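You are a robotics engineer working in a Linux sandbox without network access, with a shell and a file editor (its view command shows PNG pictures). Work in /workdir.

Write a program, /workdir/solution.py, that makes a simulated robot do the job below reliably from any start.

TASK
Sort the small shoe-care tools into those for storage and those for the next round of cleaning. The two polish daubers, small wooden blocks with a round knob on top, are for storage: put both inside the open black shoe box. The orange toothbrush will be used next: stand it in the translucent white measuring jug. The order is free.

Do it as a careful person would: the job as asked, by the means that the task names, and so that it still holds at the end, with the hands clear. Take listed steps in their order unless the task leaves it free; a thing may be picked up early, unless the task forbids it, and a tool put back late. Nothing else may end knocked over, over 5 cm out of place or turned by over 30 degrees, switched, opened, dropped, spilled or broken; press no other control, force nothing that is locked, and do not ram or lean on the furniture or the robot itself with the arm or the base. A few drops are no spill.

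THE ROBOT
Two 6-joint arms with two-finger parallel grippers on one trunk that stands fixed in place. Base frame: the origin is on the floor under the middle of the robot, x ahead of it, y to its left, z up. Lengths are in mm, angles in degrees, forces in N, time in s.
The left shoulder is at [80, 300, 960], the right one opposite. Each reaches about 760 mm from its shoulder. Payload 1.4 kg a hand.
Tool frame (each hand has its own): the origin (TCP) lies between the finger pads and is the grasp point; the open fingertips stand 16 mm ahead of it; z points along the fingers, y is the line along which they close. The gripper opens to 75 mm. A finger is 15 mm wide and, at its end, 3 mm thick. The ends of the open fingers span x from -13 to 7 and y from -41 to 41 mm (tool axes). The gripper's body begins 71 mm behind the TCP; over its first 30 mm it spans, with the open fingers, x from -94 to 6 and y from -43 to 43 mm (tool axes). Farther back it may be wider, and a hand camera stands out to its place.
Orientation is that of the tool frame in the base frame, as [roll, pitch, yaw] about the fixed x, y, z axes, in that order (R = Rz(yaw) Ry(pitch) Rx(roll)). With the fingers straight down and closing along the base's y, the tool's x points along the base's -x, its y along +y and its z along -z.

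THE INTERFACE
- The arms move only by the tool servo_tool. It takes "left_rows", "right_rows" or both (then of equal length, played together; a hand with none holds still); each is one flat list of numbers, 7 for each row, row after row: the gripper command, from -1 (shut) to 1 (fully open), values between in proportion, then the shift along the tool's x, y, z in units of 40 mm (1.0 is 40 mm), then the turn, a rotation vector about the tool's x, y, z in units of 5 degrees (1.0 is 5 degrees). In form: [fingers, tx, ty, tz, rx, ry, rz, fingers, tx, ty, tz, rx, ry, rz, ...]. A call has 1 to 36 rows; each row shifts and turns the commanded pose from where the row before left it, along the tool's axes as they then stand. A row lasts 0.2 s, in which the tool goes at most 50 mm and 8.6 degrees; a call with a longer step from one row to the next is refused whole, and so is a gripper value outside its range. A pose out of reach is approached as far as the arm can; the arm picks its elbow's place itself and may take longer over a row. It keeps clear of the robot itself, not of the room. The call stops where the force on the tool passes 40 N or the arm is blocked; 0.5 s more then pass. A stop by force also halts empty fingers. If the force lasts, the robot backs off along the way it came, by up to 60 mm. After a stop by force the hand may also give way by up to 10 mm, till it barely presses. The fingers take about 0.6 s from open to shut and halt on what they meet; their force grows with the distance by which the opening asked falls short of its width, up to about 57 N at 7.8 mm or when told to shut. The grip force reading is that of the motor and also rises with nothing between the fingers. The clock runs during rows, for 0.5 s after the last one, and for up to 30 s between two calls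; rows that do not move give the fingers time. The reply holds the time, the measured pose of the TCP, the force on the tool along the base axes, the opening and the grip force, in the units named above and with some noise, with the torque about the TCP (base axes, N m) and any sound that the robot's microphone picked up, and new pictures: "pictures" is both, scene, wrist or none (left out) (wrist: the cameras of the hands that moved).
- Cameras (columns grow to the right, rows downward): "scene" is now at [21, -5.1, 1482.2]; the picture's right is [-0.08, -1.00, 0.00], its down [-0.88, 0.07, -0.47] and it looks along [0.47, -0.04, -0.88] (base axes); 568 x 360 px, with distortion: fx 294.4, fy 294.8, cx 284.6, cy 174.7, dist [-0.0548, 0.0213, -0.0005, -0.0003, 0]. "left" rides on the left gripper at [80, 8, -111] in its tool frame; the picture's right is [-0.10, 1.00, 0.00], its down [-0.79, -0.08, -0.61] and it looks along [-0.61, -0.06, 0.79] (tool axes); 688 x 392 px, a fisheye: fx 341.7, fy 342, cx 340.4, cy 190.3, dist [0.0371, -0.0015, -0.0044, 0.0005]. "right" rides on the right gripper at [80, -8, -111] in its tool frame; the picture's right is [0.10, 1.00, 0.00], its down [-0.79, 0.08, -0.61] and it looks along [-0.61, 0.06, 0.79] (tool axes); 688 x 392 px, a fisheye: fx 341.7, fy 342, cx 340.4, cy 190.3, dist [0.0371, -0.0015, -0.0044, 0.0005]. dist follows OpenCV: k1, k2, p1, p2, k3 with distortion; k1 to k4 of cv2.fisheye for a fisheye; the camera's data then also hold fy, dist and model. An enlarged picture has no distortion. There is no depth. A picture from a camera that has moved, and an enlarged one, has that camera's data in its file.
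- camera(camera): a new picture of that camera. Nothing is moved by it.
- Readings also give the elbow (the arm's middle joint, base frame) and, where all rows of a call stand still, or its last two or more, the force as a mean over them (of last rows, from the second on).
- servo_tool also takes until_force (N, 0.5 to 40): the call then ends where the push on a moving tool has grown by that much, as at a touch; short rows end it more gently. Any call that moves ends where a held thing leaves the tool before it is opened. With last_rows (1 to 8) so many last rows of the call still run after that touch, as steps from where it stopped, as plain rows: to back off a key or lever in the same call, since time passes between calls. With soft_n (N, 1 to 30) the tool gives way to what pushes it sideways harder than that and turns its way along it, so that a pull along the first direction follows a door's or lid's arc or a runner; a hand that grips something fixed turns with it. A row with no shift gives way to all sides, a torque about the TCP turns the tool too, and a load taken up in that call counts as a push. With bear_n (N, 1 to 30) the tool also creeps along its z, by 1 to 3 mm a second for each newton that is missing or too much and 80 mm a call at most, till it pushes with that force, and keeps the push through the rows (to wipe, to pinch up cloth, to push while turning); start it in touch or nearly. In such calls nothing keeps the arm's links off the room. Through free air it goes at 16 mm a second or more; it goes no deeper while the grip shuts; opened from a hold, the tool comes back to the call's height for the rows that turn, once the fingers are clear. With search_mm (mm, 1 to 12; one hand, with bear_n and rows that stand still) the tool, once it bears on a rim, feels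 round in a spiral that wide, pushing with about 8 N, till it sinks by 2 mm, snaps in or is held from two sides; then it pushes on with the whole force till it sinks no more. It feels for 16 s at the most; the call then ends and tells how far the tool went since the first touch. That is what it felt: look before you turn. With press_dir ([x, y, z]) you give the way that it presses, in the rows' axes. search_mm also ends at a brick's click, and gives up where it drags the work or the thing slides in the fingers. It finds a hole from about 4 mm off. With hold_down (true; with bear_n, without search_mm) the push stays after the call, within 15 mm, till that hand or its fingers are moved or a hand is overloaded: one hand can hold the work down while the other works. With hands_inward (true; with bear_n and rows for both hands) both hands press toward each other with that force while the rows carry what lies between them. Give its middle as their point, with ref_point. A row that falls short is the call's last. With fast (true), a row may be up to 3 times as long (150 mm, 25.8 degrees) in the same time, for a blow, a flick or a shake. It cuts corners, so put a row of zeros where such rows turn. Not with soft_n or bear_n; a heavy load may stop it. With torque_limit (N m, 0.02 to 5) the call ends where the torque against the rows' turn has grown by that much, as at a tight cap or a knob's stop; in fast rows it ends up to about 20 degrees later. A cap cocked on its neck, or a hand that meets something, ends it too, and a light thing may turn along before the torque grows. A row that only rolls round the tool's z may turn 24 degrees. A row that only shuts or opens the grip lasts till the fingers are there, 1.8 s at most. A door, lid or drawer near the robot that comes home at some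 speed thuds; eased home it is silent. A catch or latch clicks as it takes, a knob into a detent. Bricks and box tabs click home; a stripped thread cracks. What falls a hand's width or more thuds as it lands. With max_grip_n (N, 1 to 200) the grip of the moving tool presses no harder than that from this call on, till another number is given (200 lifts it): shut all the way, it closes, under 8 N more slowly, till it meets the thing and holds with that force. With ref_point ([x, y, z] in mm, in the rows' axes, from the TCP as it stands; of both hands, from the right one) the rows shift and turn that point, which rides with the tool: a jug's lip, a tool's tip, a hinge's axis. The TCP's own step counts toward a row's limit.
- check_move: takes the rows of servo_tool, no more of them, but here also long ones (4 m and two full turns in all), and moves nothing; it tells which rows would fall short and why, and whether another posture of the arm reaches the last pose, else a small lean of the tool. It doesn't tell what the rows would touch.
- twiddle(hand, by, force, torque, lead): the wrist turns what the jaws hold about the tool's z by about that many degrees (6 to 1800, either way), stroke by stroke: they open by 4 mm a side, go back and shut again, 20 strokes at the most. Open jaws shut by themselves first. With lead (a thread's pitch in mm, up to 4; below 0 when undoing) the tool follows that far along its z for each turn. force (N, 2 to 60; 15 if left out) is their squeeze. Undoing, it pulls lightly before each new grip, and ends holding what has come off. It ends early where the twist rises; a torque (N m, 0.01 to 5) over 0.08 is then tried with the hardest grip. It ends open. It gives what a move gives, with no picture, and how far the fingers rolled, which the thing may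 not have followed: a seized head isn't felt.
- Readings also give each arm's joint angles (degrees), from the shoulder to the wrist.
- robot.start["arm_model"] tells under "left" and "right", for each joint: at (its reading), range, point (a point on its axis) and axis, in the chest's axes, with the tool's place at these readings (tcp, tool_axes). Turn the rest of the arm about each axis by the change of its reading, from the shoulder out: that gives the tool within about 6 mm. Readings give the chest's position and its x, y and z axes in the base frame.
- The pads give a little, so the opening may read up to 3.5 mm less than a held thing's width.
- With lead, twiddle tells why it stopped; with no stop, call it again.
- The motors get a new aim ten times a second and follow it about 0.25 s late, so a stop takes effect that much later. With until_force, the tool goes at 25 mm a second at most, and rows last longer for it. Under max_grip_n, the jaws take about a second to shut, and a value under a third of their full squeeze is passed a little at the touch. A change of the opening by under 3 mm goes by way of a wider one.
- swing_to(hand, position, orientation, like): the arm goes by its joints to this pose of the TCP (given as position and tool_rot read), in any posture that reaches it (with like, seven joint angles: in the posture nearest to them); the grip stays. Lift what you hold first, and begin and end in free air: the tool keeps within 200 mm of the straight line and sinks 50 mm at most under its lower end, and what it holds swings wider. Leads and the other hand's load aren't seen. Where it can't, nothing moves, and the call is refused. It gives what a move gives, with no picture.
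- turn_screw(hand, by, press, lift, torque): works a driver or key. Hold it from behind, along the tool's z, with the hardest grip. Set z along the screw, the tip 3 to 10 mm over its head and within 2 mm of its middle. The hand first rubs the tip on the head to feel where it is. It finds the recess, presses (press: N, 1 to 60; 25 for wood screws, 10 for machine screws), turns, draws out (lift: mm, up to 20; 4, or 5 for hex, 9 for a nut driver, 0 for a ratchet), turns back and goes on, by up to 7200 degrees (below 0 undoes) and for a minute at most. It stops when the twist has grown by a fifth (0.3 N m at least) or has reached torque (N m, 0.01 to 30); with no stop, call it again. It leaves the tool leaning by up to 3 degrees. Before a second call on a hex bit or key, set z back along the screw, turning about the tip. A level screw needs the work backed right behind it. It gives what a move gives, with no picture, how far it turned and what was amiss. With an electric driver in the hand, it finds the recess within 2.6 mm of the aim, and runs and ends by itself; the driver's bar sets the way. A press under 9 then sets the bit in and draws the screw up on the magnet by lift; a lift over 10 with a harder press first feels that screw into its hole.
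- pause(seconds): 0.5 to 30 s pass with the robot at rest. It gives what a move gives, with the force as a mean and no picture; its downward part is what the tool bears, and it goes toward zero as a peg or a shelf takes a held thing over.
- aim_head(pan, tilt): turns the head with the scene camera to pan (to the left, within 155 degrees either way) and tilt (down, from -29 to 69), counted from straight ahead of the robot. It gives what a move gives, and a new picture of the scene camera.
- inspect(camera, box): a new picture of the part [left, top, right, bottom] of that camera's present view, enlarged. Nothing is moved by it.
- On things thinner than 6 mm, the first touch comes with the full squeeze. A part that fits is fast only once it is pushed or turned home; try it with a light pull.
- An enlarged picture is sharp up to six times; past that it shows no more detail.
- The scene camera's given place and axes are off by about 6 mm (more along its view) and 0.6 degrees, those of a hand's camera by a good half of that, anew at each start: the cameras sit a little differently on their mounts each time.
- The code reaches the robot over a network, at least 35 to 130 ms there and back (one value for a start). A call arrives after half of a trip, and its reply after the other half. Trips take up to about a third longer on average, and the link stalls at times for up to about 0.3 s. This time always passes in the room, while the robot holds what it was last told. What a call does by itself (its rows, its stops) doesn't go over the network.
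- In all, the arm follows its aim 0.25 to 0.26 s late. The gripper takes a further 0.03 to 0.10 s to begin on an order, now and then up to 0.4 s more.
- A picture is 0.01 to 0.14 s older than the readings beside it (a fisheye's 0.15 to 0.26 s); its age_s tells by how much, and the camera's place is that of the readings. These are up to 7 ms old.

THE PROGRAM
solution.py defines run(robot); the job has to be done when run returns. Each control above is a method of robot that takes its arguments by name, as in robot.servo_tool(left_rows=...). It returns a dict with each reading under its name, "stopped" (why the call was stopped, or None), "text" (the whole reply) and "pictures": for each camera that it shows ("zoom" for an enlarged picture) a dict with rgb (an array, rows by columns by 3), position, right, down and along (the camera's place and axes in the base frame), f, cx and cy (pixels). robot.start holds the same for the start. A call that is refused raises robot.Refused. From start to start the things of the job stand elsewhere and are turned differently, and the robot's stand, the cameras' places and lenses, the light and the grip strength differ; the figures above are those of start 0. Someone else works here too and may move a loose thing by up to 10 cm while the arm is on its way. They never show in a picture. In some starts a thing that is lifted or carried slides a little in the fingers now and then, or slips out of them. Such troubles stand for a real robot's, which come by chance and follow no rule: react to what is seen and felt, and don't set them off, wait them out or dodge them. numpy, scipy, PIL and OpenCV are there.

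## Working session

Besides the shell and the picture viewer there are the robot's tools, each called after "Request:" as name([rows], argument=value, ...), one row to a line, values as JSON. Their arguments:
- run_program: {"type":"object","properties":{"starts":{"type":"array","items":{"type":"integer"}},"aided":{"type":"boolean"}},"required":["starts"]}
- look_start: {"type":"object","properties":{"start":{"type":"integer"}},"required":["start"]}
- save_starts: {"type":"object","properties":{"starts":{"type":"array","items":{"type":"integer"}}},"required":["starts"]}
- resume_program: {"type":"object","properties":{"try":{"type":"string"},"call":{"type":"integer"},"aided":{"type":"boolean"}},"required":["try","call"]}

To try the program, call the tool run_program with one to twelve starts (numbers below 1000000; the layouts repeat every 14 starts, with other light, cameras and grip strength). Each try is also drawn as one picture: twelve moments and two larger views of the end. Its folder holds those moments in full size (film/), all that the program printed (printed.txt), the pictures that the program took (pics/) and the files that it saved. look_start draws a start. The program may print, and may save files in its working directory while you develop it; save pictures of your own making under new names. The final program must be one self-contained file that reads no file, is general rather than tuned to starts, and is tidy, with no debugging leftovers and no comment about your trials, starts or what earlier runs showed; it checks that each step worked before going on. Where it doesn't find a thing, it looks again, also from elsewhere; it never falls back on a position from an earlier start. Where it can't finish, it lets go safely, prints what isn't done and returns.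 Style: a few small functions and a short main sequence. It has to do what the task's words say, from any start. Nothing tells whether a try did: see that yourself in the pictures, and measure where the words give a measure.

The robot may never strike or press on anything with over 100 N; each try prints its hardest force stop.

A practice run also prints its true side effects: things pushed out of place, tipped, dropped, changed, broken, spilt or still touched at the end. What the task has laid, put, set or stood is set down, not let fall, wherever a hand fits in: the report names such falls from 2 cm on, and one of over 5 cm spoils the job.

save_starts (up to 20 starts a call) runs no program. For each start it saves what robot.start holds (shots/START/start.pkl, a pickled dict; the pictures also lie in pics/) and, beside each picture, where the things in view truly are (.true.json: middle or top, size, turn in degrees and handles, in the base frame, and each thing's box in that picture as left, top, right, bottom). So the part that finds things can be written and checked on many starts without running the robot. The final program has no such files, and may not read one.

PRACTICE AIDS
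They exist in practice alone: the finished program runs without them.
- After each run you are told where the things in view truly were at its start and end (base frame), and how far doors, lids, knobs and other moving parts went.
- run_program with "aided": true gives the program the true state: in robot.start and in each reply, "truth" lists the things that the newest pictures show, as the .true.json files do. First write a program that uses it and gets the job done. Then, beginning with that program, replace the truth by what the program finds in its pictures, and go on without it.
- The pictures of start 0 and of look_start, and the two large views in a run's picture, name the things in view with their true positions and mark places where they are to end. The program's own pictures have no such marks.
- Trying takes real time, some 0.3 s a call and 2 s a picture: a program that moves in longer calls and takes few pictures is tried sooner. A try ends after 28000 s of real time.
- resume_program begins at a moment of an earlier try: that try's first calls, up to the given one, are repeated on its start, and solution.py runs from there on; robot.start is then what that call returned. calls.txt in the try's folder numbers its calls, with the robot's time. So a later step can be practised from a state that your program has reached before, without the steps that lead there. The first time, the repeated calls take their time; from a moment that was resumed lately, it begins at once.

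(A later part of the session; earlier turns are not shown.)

View /workdir/runs/004_start4/film.png

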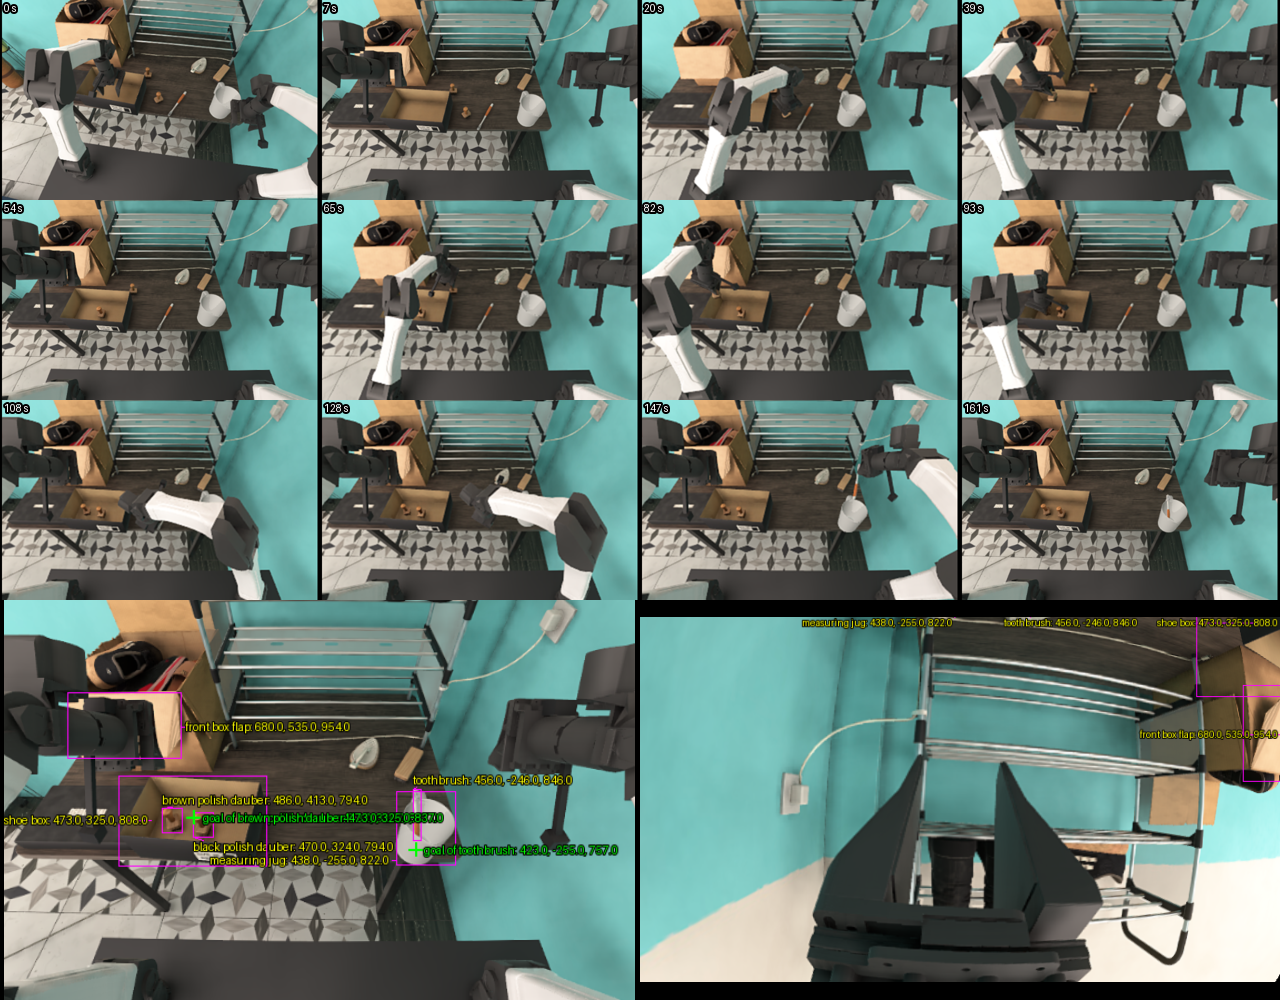

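```bash
cd /workdir && ls && wc -l src/* dev/* && cat src/1_geom.py src/2_things.py
```

```text
__pycache__
dev
pics
runs
shots
solution.py
src
start0
     143 src/1_geom.py
     129 src/2_things.py
     183 src/4_plan.py
      67 src/5_hand.py
      64 dev/base.py
       3 dev/build.sh
      22 dev/e2.py
      68 dev/e3.py
      18 dev/g.py
      12 dev/grid.py
      43 dev/kin.py
      25 dev/m.py
   15364 dev/m0.png
    5152 dev/m12.png
   15800 dev/m6.png
      39 dev/models.py
      14 dev/mont.py
      12 dev/o.py
      14 dev/o2.py
      25 dev/stub.py
      11 dev/tp.py
      10 dev/tr.py
    9966 dev/v.png
      14 dev/ws.py
   47198 total
"""Put both polish daubers in the shoe box and stand the toothbrush in the measuring jug.

The head camera finds the things by fitting their outlines, a planner picks a hand and a grip
that reach and stay clear, and the hand's own camera corrects the last centimetres.
Poses are 4x4 matrices in the base frame (mm, degrees); most functions take stacks of them.
"""
from dataclasses import dataclass, field, replace

import cv2
import numpy as np
from scipy.spatial.transform import Rotation

TABLE = 750.0
X, Y, Z = np.eye(3)
SIDES = {"left": 1, "right": -1}


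# ---------------------------------------------------------------- geometry

def shift(x=0.0, y=0.0, z=0.0):
    offset = np.stack(np.broadcast_arrays(x, y, z), axis=-1)
    pose = np.tile(np.eye(4), offset.shape[:-1] + (1, 1))
    pose[..., :3, 3] = offset
    return pose


def turn(axis, degrees):
    vector = np.asarray(degrees, float)[..., None] * axis
    pose = np.tile(np.eye(4), vector.shape[:-1] + (1, 1))
    matrices = Rotation.from_rotvec(vector.reshape(-1, 3), degrees=True).as_matrix()
    pose[..., :3, :3] = matrices.reshape(vector.shape + (3,))
    return pose


def combos(*factors):
    """All products that take one pose from each stack."""
    poses = np.eye(4)[None]
    for factor in factors:
        poses = (poses[:, None] @ factor.reshape(1, -1, 4, 4)).reshape(-1, 4, 4)
    return poses


def place(pose, points):
    return points @ np.swapaxes(pose[..., :3, :3], -1, -2) + pose[..., None, :3, 3]


def origin(pose):
    return pose[..., :3, 3]


def norm(vectors):
    return np.linalg.norm(vectors, axis=-1)


def angle_of(pose):
    cosine = (np.trace(pose[..., :3, :3], axis1=-2, axis2=-1) - 1) / 2
    return np.degrees(np.arccos(np.clip(cosine, -1, 1)))


DOWN = turn(Y, 180)


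# ---------------------------------------------------------------- the arms

UPPER_ARM, FOREARM, WRIST = 264.0, (245.0, 60.0), 74.0
TCP_FROM_WRIST = (44.0, 0.0, 166.3)
JOINT_LOW = np.array([-145, -88, 2, -88, -88, -118])
JOINT_HIGH = np.array([145, 118, 175, 88, 88, 118])


def arm_foot(hand):
    return np.array([60.0, 300.0 * SIDES[hand], 960.0])


def arm_frames(hand, joints):
    """Frames at the elbow, the two wrist joints and the tool."""
    pan, shoulder, elbow, pitch, yaw, roll = np.moveaxis(joints, -1, 0)
    first = shift(*arm_foot(hand)) @ turn(Z, pan) @ shift(20) @ turn(Y, shoulder) @ shift(z=UPPER_ARM)
    second = first @ turn(Y, elbow - 90) @ shift(FOREARM[0], 0, FOREARM[1])
    third = second @ turn(Y, pitch) @ shift(WRIST)
    return first, second, third, third @ turn(Z, yaw) @ turn(Y, 90) @ turn(Z, roll) @ shift(*TCP_FROM_WRIST)


def solve_arm(hand, tool):
    """Joint angles for a tool pose, and about how many mm of reach are to spare there."""
    wrist = origin(tool) - tool[..., :3, :3] @ TCP_FROM_WRIST - arm_foot(hand)
    pan = np.arctan2(wrist[..., 1], wrist[..., 0])
    axes = (turn(Z, -np.degrees(pan)) @ tool)[..., :3, :3]
    dip = np.arctan2(-axes[..., 2, 2], axes[..., 0, 2])
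    yaw = np.arcsin(np.clip(axes[..., 1, 2], -1, 1))
    roll = np.arctan2(axes[..., 1, 0], axes[..., 1, 1])
    out = norm(wrist[..., :2]) - 20 - WRIST * np.cos(dip)
    up = wrist[..., 2] + WRIST * np.sin(dip)
    a, b, c = UPPER_ARM, np.hypot(*FOREARM), np.hypot(out, up)
    shoulder = np.arctan2(out, up) - np.arccos(np.clip((a * a + c * c - b * b) / (2 * a * c), -1, 1))
    elbow = np.arccos(np.clip((c * c - a * a - b * b) / (2 * a * b), -1, 1)) + np.arctan2(*FOREARM[::-1])
    joints = np.degrees(np.stack([pan, shoulder, elbow, dip + np.pi / 2 - shoulder - elbow, yaw, roll], -1))
    slack = np.minimum(joints - JOINT_LOW, JOINT_HIGH - joints).min(-1)
    return joints, np.minimum(a + b - c, 2.5 * slack)


def within_reach(hand, tool, pivot, spare=12.0):
    """The tool pose, leant outward about a point by as little as brings it within reach."""
    away = (origin(tool) - arm_foot(hand)) * [1, 1, 0]
    axis = np.cross(away / norm(away)[..., None], Z)
    centre = shift(*np.moveaxis(pivot, -1, 0))
    relative = shift(*np.moveaxis(-pivot, -1, 0)) @ tool
    options = np.array([centre @ turn(axis, lean) @ relative for lean in range(0, 19, 3)])
    best = np.minimum(solve_arm(hand, options)[1], spare).argmax(0)
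    return np.take_along_axis(options, best[None, ..., None, None], 0)[0]


def joint_path(hand, tools, steps):
    """Tool poses along the way that goes by the joints through the given ones."""
    joints = solve_arm(hand, np.array(tools))[0]
    legs = [np.linspace(a, b, steps, endpoint=False) for a, b in zip(joints, joints[1:])]
    return arm_frames(hand, np.concatenate(legs + [joints[-1:]]))[-1]


FINGERTIP_BALLS = np.array([(0, 1, 10, 7), (-5, 2, -4, 10)])
FINGER_BALLS = np.array([(-3, 4, -22, 10), (-22, 4, -24, 10), (-6, 10, -40, 12), (-42, 8, -40, 12),
                         (-8, 16, -57, 15), (-35, 16, -57, 15), (-60, 16, -57, 14), (-84, 16, -59, 12)])
BODY_BALLS = np.array([(-14, 26, -82, 19), (-14, -26, -82, 19), (-74, 26, -82, 19), (-74, -26, -82, 19),
                       (-44, 0, -105, 36), (-44, 0, -140, 32), (5, 0, -123, 9), (30, 0, -123, 9),
                       (55, 0, -123, 9), (88, 6, -122, 17), (88, -6, -122, 17)])


def hand_balls(gap):
    """Balls (x, y, z, radius) that fill the hand in the tool frame; the fingertips' come first."""
    finger = np.vstack([FINGERTIP_BALLS, FINGER_BALLS]) + [0, gap / 2, 0, 0]
    return np.vstack([np.stack([finger, finger * [1, -1, 1, 1]], 1).reshape(-1, 4), BODY_BALLS])


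def arm_balls(hand, tool, gap):
    """Centres (base frame) and radii of the balls that fill the hand, the wrist and the forearm."""
    balls = hand_balls(gap)
    elbow, pitch, yaw, _ = arm_frames(hand, solve_arm(hand, tool)[0])
    links = [origin(yaw), origin(yaw @ shift(z=55))]
    links += [origin(pitch) + part * (origin(elbow) - origin(pitch)) for part in (0, .25, .5, .75, 1)]
    centres = np.concatenate([place(tool, balls[:, :3]), np.stack(links, -2)], -2)
    return centres, np.concatenate([balls[:, 3], [42, 46, 50, 48, 52, 55, 55]])


# ---------------------------------------------------------------- the things

@dataclass(eq=False)
class Kind:
    """A thing's shape in its own frame, whose origin lies on the table."""
    name: str
    parts: list                # (colour, corners) of convex pieces, later ones drawn over earlier
    balls: np.ndarray = None   # (x, y, z, radius) that fill it
    grips: np.ndarray = None   # tool poses that hold it
    costs: np.ndarray = None   # how much less each grip is liked, in mm of clearance
    homing: np.ndarray = None  # the grips with which it may fit into the box or the jug
    sides: int = 1             # each grip works from so many sides, evenly spread around it
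    gap: float = 0.0           # the opening to come with
    width: tuple = ()          # the openings at which it is held


@dataclass(eq=False)
class Thing:
    kind: Kind
    pose: np.ndarray


@dataclass
class Scene:
    box: Thing = None
    jug: Thing = None
    loose: list = field(default_factory=list)   # daubers and toothbrush on the table
    stored: list = field(default_factory=list)  # those that are in the box or the jug
    clutter: np.ndarray = None                  # balls over whatever else is on the table
    bare: object = None                         # points -> how far the bare table reaches around them


CIRCLE = np.exp(2j * np.pi * np.arange(20) / 20)


def lathe(*profile):
    """A solid turned about z, from (radius, z) pairs."""
    return np.array([(r * c.real, r * c.imag, z) for r, z in profile for c in CIRCLE])


def rod(*profile):
    """A solid lying along x, from (x, half width, half height) triples."""
    return np.array([(x, w * c.real, 4 + h * c.imag) for x, w, h in profile for c in CIRCLE[::2]])


def slab(length, width, low, high, bevel=0.0, x=0.0):
    return np.array([(x + i * (length / 2 - a), j * (width / 2 - b), z) for i in (-1, 1) for j in (-1, 1)
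                     for a, b in ((bevel, 0), (0, bevel)) for z in (low, high)])


def tilt_of(grips):
    return np.degrees(np.arccos(np.clip(-grips[:, 2, 2], -1, 1)))


BOX_INSIDE, BOX_HEIGHT, BOX_FLOOR = np.array([305.0, 185.0]), 116.0, 3.0
JUG_RADII, JUG_HEIGHT, JUG_FLOOR = (50.0, 60.0), 145.0, 4.0

BOX = Kind("shoe box", [("black", slab(311, 191, 0, BOX_HEIGHT)),
                        ("wood", slab(*BOX_INSIDE, BOX_HEIGHT, BOX_HEIGHT))])
JUG = Kind("measuring jug",
           [("white", lathe((JUG_RADII[0], 0), (JUG_RADII[1], JUG_HEIGHT))),
            ("white", np.vstack([lathe((50, 100), (JUG_RADII[1], JUG_HEIGHT)), (-72, 0, JUG_HEIGHT)])),
            ("white", slab(36, 20, 122, 138, x=74)), ("white", slab(10, 20, 32, 130, 3, x=94))],
           balls=np.array([(74, 0, 128, 16)] + [(92, 0, z, 14) for z in (40, 62, 84, 106, 126)]))

DAUBER_PARTS = [("wood", np.vstack([slab(46, 34, 19, 26, 5), slab(41, 29, 16.5, 29.5, 4)])),
                ("wood", lathe((8, 29), (7.5, 51))),
                ("wood", lathe((7.5, 51), (13, 65), (12.7, 74), (8, 78), (2, 80)))]
DAUBER_BALLS = np.array([(9, 0, 16, 19), (-9, 0, 16, 19), (0, 0, 44, 9), (0, 0, 68, 13)])


def standing_dauber():
    """It is taken by the knob, from any side."""
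    grips = combos(shift(z=68), turn(Y, -np.arange(0, 73, 3)), DOWN, shift(8, 0, 6))
    return Kind("dauber", DAUBER_PARTS, DAUBER_BALLS, grips, tilt_of(grips) / 15,
                np.ones(len(grips), bool), sides=60, gap=50.0, width=(9, 30))


def lying_dauber(spin, thickness):
    """It lies on one of its sides with the knob toward x, and is taken by the block."""
    laid = shift(-20, 0, thickness / 2) @ turn(Y, 94) @ turn(Z, spin)
    grips = combos(shift(z=20), turn(X, [0, -12, 12, -24, 24]), turn(Y, -np.arange(-24, 55, 6)),
                   DOWN, shift(2, 0, -4))
    return Kind("dauber", [(colour, place(laid, corners)) for colour, corners in DAUBER_PARTS],
                np.c_[place(laid, DAUBER_BALLS[:, :3]), DAUBER_BALLS[:, 3]], grips,
                tilt_of(grips) / 15 + 15 * np.abs(grips[:, 2, 1]), np.ones(len(grips), bool),
                sides=2, gap=75.0, width=(24, 60))


def toothbrush():
    """The origin is the end of the handle. Held by the neck, with the fingers slanting toward the
    handle, it reaches the jug's floor while the hand stays above the rim."""
    parts = [("white", rod((0, 3, 2), (5, 6.5, 4), (25, 7, 4))),
             ("white", rod((96, 5, 3.5), (150, 3, 2.5))),
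             ("white", np.vstack([rod((150, 3, 2.5)), slab(30, 12, 1, 6, 3, x=175)])),
             ("white", slab(25, 10, 6, 15, 2, x=176)),
             ("orange", rod((25, 7, 4), (55, 7.8, 4), (96, 5, 3.5)))]
    balls = np.array([(x, 0, 5, 8) for x in (6, 30, 55, 80, 105, 130, 155, 182)])
    grips = combos(shift([50, 85, 140], 0, 9), turn(Z, [0, 180]), turn(X, [0, -8, 8, -16, 16, -26, 26]),
                   turn(Y, -np.arange(-28, 53, 4)), DOWN, shift(z=-9))
    along, aslant = grips[:, 0, 3], np.abs(grips[:, 2, 1])
    return Kind("toothbrush", parts, balls, grips, tilt_of(grips) / 30 + 25 * aslant + np.abs(along - 85) / 40,
                (along > 110) & (grips[:, 0, 2] < -.15) & (aslant < .2), gap=36.0, width=(0.8, 20))


DAUBERS = [standing_dauber(), lying_dauber(90, 34), lying_dauber(0, 46)]
TOOTHBRUSH = toothbrush()


def balls_of(thing):
    return np.c_[place(thing.pose, thing.kind.balls[:, :3]), thing.kind.balls[:, 3]]


def inside(thing, points):
    """Points of the base frame in the thing's own frame."""
    return (points - origin(thing.pose)) @ thing.pose[:3, :3]


def past_box_wall(box, points):
    """How far outside the box's walls the points are, seen from above (negative inside)."""
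    excess = np.abs(inside(box, points)[..., :2]) - BOX_INSIDE / 2
    return norm(np.maximum(excess, 0)) + np.minimum(excess.max(-1), 0)


def past_jug_wall(jug, points):
    local = inside(jug, points)
    return norm(local[..., :2]) - np.interp(local[..., 2], (0, JUG_HEIGHT), JUG_RADII)
```

```bash
cd /workdir && cat src/4_plan.py src/5_hand.py
```

```text
# ---------------------------------------------------------------- planning

AMPLE, ENOUGH, LEAST = 28.0, 14.0, -6.0  # clearances
STANDOFF = 55.0                          # the hand waits this far back from a grip
LIFT = np.array([0, 0, 145.0])
CARTON_CORNER = (645.0, 320.0)           # a tall carton stands beyond and left of this
PARKED = {hand: shift(380, 300 * side, 1120) @ turn(Y, -45) @ DOWN for hand, side in SIDES.items()}


@dataclass
class Move:
    """One hand takes a thing to a goal pose, coming down along the entry vector."""
    quality: float
    hand: str
    thing: Thing
    grip: np.ndarray
    goal: np.ndarray
    entry: np.ndarray
    home: Thing = None   # the box or the jug; None for another place on the table


def room_around(scene, thing, centres):
    """Distance of points from all that stands on the table, but for the thing itself."""
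    height = centres[..., 2] - TABLE
    box = np.hypot(past_box_wall(scene.box, centres), np.maximum(height - BOX_HEIGHT, 0))
    jug = np.hypot(past_jug_wall(scene.jug, centres), np.maximum(height - JUG_HEIGHT, 0))
    carton = (CARTON_CORNER - centres[..., :2]).max(-1) + 15
    others = [other for other in scene.loose + scene.stored + [scene.jug] if other is not thing]
    balls = np.vstack([scene.clutter] + [balls_of(other) for other in others])
    flat = centres.reshape(-1, 3)
    squares = (flat ** 2).sum(1)[:, None] - 2 * flat @ balls[:, :3].T + (balls[:, :3] ** 2).sum(1)
    rest = (np.sqrt(np.maximum(squares, 0)) - balls[:, 3]).min(1).reshape(height.shape)
    return np.minimum.reduce([box - 2, jug - 2, carton, rest])


def ease(scene, thing, hand, tools, grip=None):
    """The least clearance or spare reach at each tool pose; with a grip, the thing is in the hand."""
    gap = thing.kind.gap if grip is None else np.mean(thing.kind.width)
    centres, radii = arm_balls(hand, tools, gap)
    above_table = (centres[..., 2] - TABLE - radii)[..., 8:]
    room = np.minimum((room_around(scene, thing, centres) - radii).min(-1), above_table.min(-1) + 4)
    if grip is not None:
        load = place(tools @ np.linalg.inv(grip), thing.kind.balls[:, :3])
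        room = np.minimum(room, (room_around(scene, thing, load) - thing.kind.balls[:, 3]).min(-1) + 16)
    return np.minimum(room, solve_arm(hand, tools)[1] + 12)


def way_up(hand, tools, pivot, entry, parts=(.15, .4, .7, 1)):
    """Tool poses that rise along the entry vector, leaning outward where the reach asks for it."""
    steps = [part * entry + 0 * pivot for part in parts]
    return [within_reach(hand, shift(*np.moveaxis(step, -1, 0)) @ tools, pivot + step) for step in steps]


def loaded_way(hand, poses, grip, entry):
    """From where the thing rests up into free air, with the thing in the hand."""
    return [poses @ grip] + way_up(hand, poses @ grip, origin(poses), entry)


def empty_way(hand, poses, grip, entry):
    """From the grip back along the fingers and up into free air."""
    back = poses @ grip @ shift(z=-STANDOFF)
    return [poses @ grip, back] + way_up(hand, back, origin(back), entry * [0, 0, .75], (.35, .7, 1))


def rate(scene, thing, hand, poses, grips, entries=LIFT):
    """The least ease on the ways to and from each pose of the thing, held by the grip."""
    poses, grips = np.broadcast_arrays(poses, grips)
    entries = np.broadcast_to(entries, (len(poses), 3))
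    quality = np.where(solve_arm(hand, poses @ grips)[1] > 3, AMPLE, -np.inf)
    live = np.flatnonzero(quality > 0)
    if len(live):
        quality[live] = np.minimum(AMPLE, ease(scene, thing, hand, poses[live] @ grips[live]))
    for way, held in ((empty_way, False), (loaded_way, True)):
        live = np.flatnonzero(quality > LEAST)
        if len(live):
            for tools in way(hand, poses[live], grips[live], entries[live]):
                here = ease(scene, thing, hand, tools, grips[live] if held else None)
                quality[live] = np.minimum(quality[live], here)
    return quality


def places_in_box(box):
    """Poses on the box's floor with their entry vectors and costs; the middle is liked best."""
    spots = combos(shift(np.arange(-100, 101, 25)), shift(y=np.arange(-40, 41, 20), z=BOX_FLOOR))
    poses = combos(box.pose, spots, turn(Z, np.arange(0, 360, 15)))
    return poses, np.tile(LIFT, (len(poses), 1)), norm(origin(poses) - origin(box.pose)) / 40


def places_in_jug(jug):
    """Poses that lean across the jug, head up; the handle's end enters through the middle."""
    poses = combos(jug.pose, turn(Z, np.arange(0, 360, 15)), shift(-30, 0, JUG_FLOOR + 2),
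                   turn(Y, np.array([26, 19, 12]) - 90), turn(X, np.arange(0, 360, 20)), shift(z=-4))
    entries = (origin(jug.pose) - origin(poses)) * [1, 1, 0] + (JUG_HEIGHT + 25) * Z
    return poses, entries, (np.degrees(np.arcsin(poses[:, 2, 0])) - 64) / 3


def places_on_table(scene, thing):
    """Poses on bare table where all of the thing has room around it."""
    grid = combos(shift(np.arange(420, 621, 25)), shift(y=np.arange(-225, 151, 25), z=TABLE))
    poses = combos(grid, turn(Z, np.arange(0, 360, 12 if thing.kind is TOOTHBRUSH else 40)),
                   shift(-thing.kind.balls[:, 0].mean()))
    balls = place(poses, thing.kind.balls[:, :3])
    roomy = scene.bare(balls) - thing.kind.balls[:, 3]
    return poses[(roomy.min(-1) > 12) & (roomy.mean(-1) > 30)]


def from_all_sides(kind, numbers):
    """The grips with these numbers from each of their sides, and the number of each."""
    sides = turn(Z, np.arange(kind.sides) * 360 / kind.sides)
    return combos(sides, kind.grips[numbers]), np.tile(numbers, kind.sides)


def home_of(scene, thing):
    """Where the thing belongs, and the hand that is nearer to there."""
    home = scene.jug if thing.kind is TOOTHBRUSH else scene.box
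    return home, min(SIDES, key=lambda hand: norm(origin(home.pose) - arm_foot(hand)))


def way_home(scene, thing, grip):
    """The best place in the box or the jug for the thing, held by this grip."""
    home, hand = home_of(scene, thing)
    poses, entries, costs = places_in_jug(home) if home.kind is JUG else places_in_box(home)
    quality = rate(scene, thing, hand, poses, grip, entries) - costs
    best = quality.argmax()
    return Move(quality[best], hand, thing, grip, poses[best], entries[best], home)


def plan_direct(scene, thing, at_home):
    """The best move that takes the thing straight home; at_home is each grip's quality there."""
    grips, numbers = from_all_sides(thing.kind, np.flatnonzero(thing.kind.homing))
    taking = rate(scene, thing, home_of(scene, thing)[1], thing.pose, grips) - thing.kind.costs[numbers]
    quality = np.minimum(taking, at_home[numbers])
    best = (quality + .05 * (taking + at_home[numbers])).argmax()
    return replace(way_home(scene, thing, grips[best]), quality=quality[best])


def spread(values, count):
    """The numbers of the best value and of others, spread evenly over those that come near it."""
    order = np.argsort(-values)[:(values > max(values.max() - 10, LEAST)).sum()]
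    return order[np.unique(np.linspace(0, len(order) - 1, min(count, len(order))).astype(int))]


def prospects(scene, thing, poses, at_home):
    """How well the thing could be taken home from each pose."""
    kind = thing.kind
    grips, numbers = from_all_sides(kind, spread(at_home, 5))
    chosen = np.arange(0, len(grips), 1 if len(grips) < 20 else 17)
    hand = home_of(scene, thing)[1]
    return np.max([np.full(len(poses), -np.inf)]
                  + [np.minimum(rate(scene, thing, hand, poses, grips[i]) - kind.costs[numbers[i]],
                                at_home[numbers[i]]) for i in chosen], 0)


def plan_detour(scene, thing, poses, worth):
    """The best move to one of the poses on the table, given what each is worth."""
    keep = spread(worth, 200)
    poses, worth = poses[keep], worth[keep]
    effort = norm(origin(poses) - origin(thing.pose)) / 150 + angle_of(np.linalg.inv(thing.pose) @ poses) / 90
    grips, numbers = from_all_sides(thing.kind, np.arange(len(thing.kind.grips)))
    moves = []
    for hand in SIDES:
        taking = rate(scene, thing, hand, thing.pose, grips) - thing.kind.costs[numbers]
        for i in spread(taking, 24):
            putting = np.minimum(worth, rate(scene, thing, hand, poses, grips[i]) - thing.kind.costs[numbers[i]])
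            quality = np.minimum(putting, taking[i]) + .05 * (putting + taking[i] - 2 * AMPLE) - effort
            moves.append(Move(quality.max(), hand, thing, grips[i], poses[quality.argmax()], LIFT))
    return moves


def plan_move(scene, thing):
    """Straight home if that leaves enough room, else by way of a better place on the table."""
    at_home = np.array([way_home(scene, thing, grip).quality if homing else -np.inf
                        for grip, homing in zip(thing.kind.grips, thing.kind.homing)])
    moves = [plan_direct(scene, thing, at_home)]
    poses = places_on_table(scene, thing)
    if moves[0].quality < ENOUGH and len(poses):
        worth = prospects(scene, thing, poses, at_home)
        if worth.max() > max(moves[0].quality + 4, LEAST):
            moves += plan_detour(scene, thing, poses, worth)
    best = max(moves, key=lambda move: move.quality)
    return best if best.quality > LEAST else None


# ---------------------------------------------------------------- moving a hand

FULL_GAP = 75.0


class Hand:
    """One arm: its last reading and the opening that its fingers are told to keep."""

    def __init__(self, robot, name):
        self.robot, self.name = robot, name
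        self.reading = robot.start
        self.opening = FULL_GAP

    @property
    def tool(self):
        pose = shift(*self.reading[self.name + "_position"])
        pose[:3, :3] = Rotation.from_euler("xyz", self.reading[self.name + "_tool_rot"], degrees=True).as_matrix()
        return pose

    @property
    def gap(self):
        return self.reading[self.name + "_finger_gap"]

    def play(self, tools, **options):
        """Send the steps between tool poses as rows; False if the robot stopped on the way."""
        steps = np.linalg.inv(tools[:-1]) @ tools[1:]
        turns = Rotation.from_matrix(steps[:, :3, :3]).as_rotvec(degrees=True)
        rows = np.c_[np.full(len(steps), 2 * self.opening / FULL_GAP - 1), origin(steps) / 40, turns / 5]
        for first in range(0, len(rows), 36):
            options[self.name + "_rows"] = rows[first:first + 36].ravel().tolist()
            self.reading = self.robot.servo_tool(**options)
            if self.reading["stopped"]:
                return False
        return True

    def follow(self, tools, step=32.0, **options):
        """Go by the joints through the tool poses, starting and ending gently."""
        dense = joint_path(self.name, [self.tool] + list(tools), 60)
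        steps = np.linalg.inv(dense[:-1]) @ dense[1:]
        length = np.r_[0, np.cumsum(np.maximum(norm(origin(steps)), 5 * angle_of(steps)) + 1e-6)]
        count = int(length[-1] / step) + 2
        speeds = np.minimum(np.minimum(np.arange(count) + 1, count - np.arange(count)), 2)
        picks = np.searchsorted(length, np.cumsum(speeds) / speeds.sum() * length[-1] - 1e-7)
        return self.play(np.array([self.tool, *dense[picks[:-1]], tools[-1]]), **options)

    def settle(self, tool, within=2.5):
        """Make up for the lag of the soft joints; tells whether the hand has got to the pose."""
        for _ in range(4):
            if norm(origin(self.tool) - origin(tool)) < within:
                break
            if not self.follow([tool], step=10):
                break
        return norm(origin(self.tool) - origin(tool)) < 4 * within

    def set_fingers(self, opening):
        self.opening = opening
        self.play(np.array([np.eye(4)] * 2))
        self.play(np.array([np.eye(4)] * 3))

    def touch_down(self, depth, force):
        """Sink slowly until the hand or its load meets something, by the depth at most."""
        start = self.tool
        tools = shift(z=-np.linspace(0, depth, int(depth / 2) + 1)) @ start
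        self.play(tools, until_force=force)
        return start[2, 3] - self.tool[2, 3]
```

```bash
cd /workdir && cat dev/stub.py dev/e3.py dev/tp.py dev/models.py dev/grid.py dev/m.py dev/build.sh
```

```text
np.set_printoptions(precision=1,suppress=True,linewidth=190)
def from_truth(truth):
    sc=Scene(); cl=[]; things=[]; edge=450
    for t in truth:
        n=t['name'];x,y=t['centre'][:2]
        if 'yaw' not in t:
            if 'scrubber handle' in n: cl+=[(x,y,785,30),(x+40,y-20,780,40),(x+90,y-45,775,35)]; edge=x-761+448
            continue
        P=shift(x,y,TABLE)@turn(Z,t['yaw'])
        if 'dauber' in n: things.append(Thing(DAUBERS[0],P))
        if n=='toothbrush': things.append(Thing(TOOTHBRUSH,P@shift(-95)))
        if n=='shoe box': sc.box=Thing(BOX,P)
        if n=='measuring jug': sc.jug=Thing(JUG,P@shift(-14))
        if n=='wooden shoe brush': cl+=[(*origin(P@shift(d,0,15)),27) for d in (-50,0,50)]
        if n=='toothbrush' and t['centre'][2]>790: things.pop(); 
    for t in things:
        (sc.stored if past_box_wall(sc.box,origin(t.pose))<0 else sc.loose).append(t)
    sc.clutter=np.array(cl).reshape(-1,4)
    sc.bare=lambda g: np.minimum(np.minimum(g[...,0]-edge,past_box_wall(sc.box,g)),past_jug_wall(sc.jug,g)-10)
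    return sc
def desc(hand,T):
    z=T[:3,2]
    return f"{hand} p{np.round(origin(T))} tilt {np.degrees(np.arccos(-z[2])):.0f} az {np.degrees(np.arctan2(z[1],z[0])):.0f} yz {np.degrees(np.arcsin(T[2,1])):.0f} sp {solve_arm(hand,T)[1]:.0f}"
def dmove(m):
    return f'{m.thing.kind.name} Q {m.quality:.0f} {"home" if m.home else "DETOUR"} '+desc(m.hand,m.thing.pose@m.grip)+' -> '+desc('',m.goal@m.grip,) if 0 else f'{m.thing.kind.name} Q {m.quality:.0f} {"home" if m.home else "DETOUR"} '+desc(m.hand,m.thing.pose@m.grip)+' -> '+desc(m.hand,m.goal@m.grip)[len(m.hand):]
import pickle
LOG=[]
_play=Hand.play
def play(self,tools,**o):
    ok=_play(self,tools,**o); r=self.reading; h=self.name
    print('   ',h[0],r['time_s'],len(tools)-1,'p',origin(self.tool),'err',origin(self.tool)-origin(tools[-1]) if not np.allclose(tools[-1],np.eye(4)) else '','F',r[h+'_ft_force'],'gap',self.gap,r[h+'_grasp_force'],r['stopped'] or '', [l for l in r['text'].split('\n') if 'sound' in l or 'short' in l or 'hear' in l] or '')
    return ok
Hand.play=play
def zoom_at(robot,cam,P,half):
    d=P-cam['position']; z=d@cam['along']; u=cam['cx']+cam['f']*(d@cam['right'])/z; v=cam['cy']+cam['f']*(d@cam['down'])/z; w=half*cam['f']/z
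    return robot.inspect(camera='scene',box=[int(max(u-w,0)),int(max(v-w*.63,0)),int(min(u+w,568)),int(min(v+w*.63,360))])
def snap(robot,label,hand=None,P=None,half=150,**kw):
    e=dict(label=label,**kw)
    if hand is not None:
        r=robot.camera(camera=hand.name); e['wrist']=r['pictures'][hand.name]; e['tool']=hand.tool; e['hand']=hand.name; e['gap']=hand.gap; e['truth']=r.get('truth')
    if P is not None:
        r=zoom_at(robot,CAM[0],P,half); e['zoom']=r['pictures']['zoom']; e['truth']=r.get('truth')
    LOG.append(e); pickle.dump(LOG,open('log.pkl','wb')); return e
CAM=[]
def run(robot):
    hands={n:Hand(robot,n) for n in SIDES}
    for h in hands.values():
        h.follow(way_up(h.name,h.tool,origin(h.tool),110*Z)+[PARKED[h.name]])
    r=robot.aim_head(pan=0,tilt=52); CAM.append(r['pictures']['scene'])
    for k in range(8):
        r=robot.camera(camera='scene')
        snap(robot,'overview',None,np.array([600,40,800.]),520)
        sc=from_truth(r['truth'])
        if not sc.loose: break
        th=min(sc.loose,key=lambda t:(t.kind is TOOTHBRUSH,t.pose[0,3]))
        m=plan_move(sc,th)
        if not m: print('no plan'); break
        print(dmove(m))
        h=hands[m.hand]; brush=th.kind is TOOTHBRUSH
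        kw=dict(kind=th.kind.name,pose=th.pose,grip=m.grip,goal=m.goal)
        way=empty_way(m.hand,th.pose,m.grip,LIFT)
        h.opening=th.kind.gap
        h.follow([way[-1]]); h.settle(way[-1],6)
        snap(robot,'top',h,np.array([600,40,800.]),520,**kw)
        h.follow(way[-2:0:-1],step=20); h.settle(way[1])
        e=snap(robot,'hover',h,np.array([600,40,800.]),520,**kw)
        now=min([t for t in from_truth(e['truth']).loose if t.kind is th.kind],key=lambda t:norm(origin(t.pose)-origin(th.pose)),default=th)
        if norm(origin(now.pose)-origin(th.pose))>5:
            print('MOVED',origin(now.pose)); h.follow(way[2:]+[PARKED[m.hand]]); continue
        if brush:
            t=shift(z=14)@way[0]; h.follow([t],step=10); h.settle(t)
            print('sank',h.touch_down(30,5))
        else:
            h.follow([way[0]],step=10); h.settle(way[0])
        snap(robot,'at',h,**kw)
        h.set_fingers(0)
        up=loaded_way(m.hand,th.pose,m.grip,LIFT)
        h.follow(up[1:],step=20)
        snap(robot,'lifted',h,origin(h.tool),200,**kw)
        down=loaded_way(m.hand,m.goal,m.grip,m.entry)
        h.follow([down[-1]]); h.settle(down[-1],4)
        e=snap(robot,'above',h,origin(h.tool)-80*Z,260,**kw)
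        print([(t['name'],t['centre'],t.get('tilt')) for t in e['truth'] if t['name'][-5:]==th.kind.name[-5:]], 'expected',place(h.tool@np.linalg.inv(m.grip),np.array([[95,0,8] if brush else [0,0,40.]])))
        t=shift(z=12)@down[0]
        h.follow(down[-2:1:-1]+[t],step=15); h.settle(t)
        print('sank',h.touch_down(26,5))
        e=snap(robot,'down',h,origin(h.tool)-40*Z,200,**kw)
        print([(t['name'],t['centre'],t.get('tilt')) for t in e['truth'] if t['name'][-5:]==th.kind.name[-5:]], 'expected',place(h.tool@np.linalg.inv(m.grip),np.array([[95,0,8] if brush else [0,0,40.]])))
        h.set_fingers(th.kind.gap)
        way=empty_way(m.hand,m.goal,m.grip,m.entry)
        h.follow(way[1:2],step=12)
        snap(robot,'released',h,**kw)
        h.follow(way[2:]+[PARKED[m.hand]])
import sys,json,time
exec(''.join(open(f'src/{n}').read() for n in ('1_geom.py','2_things.py','4_plan.py'))+open('dev/stub.py').read())
for s in map(int,sys.argv[1:]):
    sc=from_truth(json.load(open(f'shots/{s}/pics/000_scene.true.json'))['things'])
    for k in range(7):
        if not sc.loose: break
        th=min(sc.loose,key=lambda t:(t.kind is TOOTHBRUSH,t.pose[0,3]))
        t0=time.time(); m=plan_move(sc,th)
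        print(s,f't{time.time()-t0:.1f}',dmove(m) if m else 'NONE '+th.kind.name,flush=True)
        sc.loose.remove(th)
        if m: (sc.stored if m.home else sc.loose).append(Thing(th.kind,m.goal))
import numpy as np, cv2
def project(cam,P):
    d=(np.asarray(P,float)-cam['position'])@np.array([cam['right'],cam['down'],cam['along']]).T
    xy=d[...,:2]/np.maximum(d[...,2:],1.0)
    r=np.linalg.norm(xy,axis=-1,keepdims=True)+1e-9
    k=cam.get('dist')
    if cam.get('model')=='fisheye':
        t=np.arctan(r); xy=xy/r*t*(1+k[0]*t**2+k[1]*t**4+k[2]*t**6+k[3]*t**8)
    elif k is not None:
        xy=xy*(1+k[0]*r**2+k[1]*r**4)
    return xy*[cam['f'],cam.get('fy',cam['f'])]+[cam['cx'],cam['cy']]
A=np.linspace(0,2*np.pi,20,endpoint=False)
def ring(r,z,x=0): return np.c_[x+r*np.cos(A),r*np.sin(A),z+0*A]
def lathe(*prof): return np.vstack([ring(r,z) for r,z in prof])
def slab(lx,ly,z0,z1,c=0,x=0):
    return np.array([(x+sx*(lx/2-a),sy*(ly/2-b),z) for sx in(-1,1) for sy in(-1,1) for a,b in((c,0),(0,c)) for z in(z0,z1)])
def rod(*prof): return np.vstack([np.c_[x+0*A,w*np.cos(A),4+h*np.sin(A)] for x,w,h in prof])
DAUBER=[slab(46,34,20,30,4),lathe((8,30),(7.5,52)),lathe((7.5,52),(12.5,68),(12.5,74),(8,78),(2,80))]
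BRUSH=[rod((-95,3,2),(-90,6,4),(-72,6.5,4)),rod((-72,6.5,4),(-40,7.5,4),(2,4.5,3)),rod((2,4.5,3),(55,2.5,2)),np.vstack([rod((55,2.5,2)),slab(30,12,1,6,3,80)]),slab(26,10,6,17,2,81)]
JUG=[lathe((50,0),(60,145)),np.vstack([lathe((50,100),(60,145)),[[-72,0,145]]]),slab(36,20,122,138,0,74),slab(10,20,30,130,0,95)]
BOX=[slab(311,191,0,116),slab(305,185,116,116)]
def place(parts,x,y,yaw,z=750):
    c,s=np.cos(np.radians(yaw)),np.sin(np.radians(yaw))
    R=np.array([[c,-s,0],[s,c,0],[0,0,1]])
    return [p@R.T+[x,y,z] for p in parts]
def truth_parts(truth):
    out={}
    for t in truth:
        n=t['name'];x,y=t['centre'][:2]
        if 'dauber' in n: out[n]=place(DAUBER,x,y,t['yaw'])
        if n=='toothbrush': out[n]=place(BRUSH,x,y,t['yaw'])
        if n=='shoe box': out[n]=place(BOX,x,y,t['yaw'])
        if n=='measuring jug':
            a=np.radians(t['yaw']); out[n]=place(JUG,x-14*np.cos(a),y-14*np.sin(a),t['yaw'])
    return out
def draw(im,cam,parts,k=1,col=(0,255,0),off=(0,0)):
    for p in parts:
        h=cv2.convexHull(((project(cam,p)+off+.5)*k*16-8).astype(np.int32))
        cv2.polylines(im,[h],True,col,1,cv2.LINE_AA,4)
import sys,cv2,numpy as np
def grid(files,out,cols=2,w=None):
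    ims=[cv2.imread(f) if isinstance(f,str) else f for f in files]
    if w: ims=[cv2.resize(i,(w,int(i.shape[0]*w/i.shape[1])),interpolation=cv2.INTER_AREA if w<i.shape[1] else cv2.INTER_CUBIC) for i in ims]
    H=max(i.shape[0] for i in ims);W=max(i.shape[1] for i in ims)
    n=-(-len(ims)//cols)
    m=np.zeros((n*H,cols*W,3),np.uint8)
    for k,i in enumerate(ims):
        m[k//cols*H:k//cols*H+i.shape[0],k%cols*W:k%cols*W+i.shape[1]]=i
    cv2.imwrite(out,m)
if __name__=='__main__':
    grid(sys.argv[3:],sys.argv[1],int(sys.argv[2]))
import sys,json; sys.path.insert(0,'dev')
from base import *
from models import *
from grid import grid
def load(run,n):
    c={k:(np.array(v) if isinstance(v,list) else v) for k,v in json.load(open(f'runs/{run}/pics/{n}.json')).items()}
    c['rgb']=cv2.imread(f'runs/{run}/pics/{n}.png')[...,::-1]; return c
def back(c,u,v,z):
    d=c['along']+c['right']*(u-c['cx'])/c['f']+c['down']*(v-c['cy'])/c['f']
    return c['position']+d*(z-c['position'][2])/d[2]
if __name__=='__main__':
    c=load('002_start0','022_scene')
    print('wall/floor',back(c,425,317,0),back(c,401,232,0),'table corner',back(c,433,220,750),back(c,402,112,750),'rack feet',back(c,216,122,750),back(c,396,121,750))
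    T=truth_parts(json.load(open('shots/0/pics/000_scene.true.json'))['things'])
    ims=[]
    for n,name,off in (('024_zoom','black polish dauber',(0,0)),('025_zoom','brown polish dauber',(0,0)),('026_zoom','toothbrush',(0,0)),('027_zoom','measuring jug',(0,0))):
        c=load('002_start0',n)
        rgb=c['rgb'].astype(float); m=(rgb[...,0]>150).astype(np.float32) if 'jug' not in name else ((rgb[...,2]>150)&(rgb[...,0]>170)).astype(np.float32)
        s=np.zeros(m.shape,np.uint8)
        for p in T[name]: cv2.fillConvexPoly(s,cv2.convexHull((project(c,p)*16).astype(np.int32)),1,8,4)
        k=s.astype(np.float32)
        sc=cv2.matchTemplate(np.pad(m-.5,40),k,cv2.TM_CCORR); _,_,_,l=cv2.minMaxLoc(sc); off=np.array(l)-40; print(name,off,off*850/c['f'])
        im=cv2.resize(c['rgb'][...,::-1],None,fx=2,fy=2,interpolation=cv2.INTER_CUBIC); draw(im,c,T[name],2,off=off)
        ims.append(im[60:680,300:900])
    grid(ims,'dev/v.png',2)
#!/bin/bash
cd /workdir
cat "$@" > solution.py; python3 -m py_compile solution.py
```

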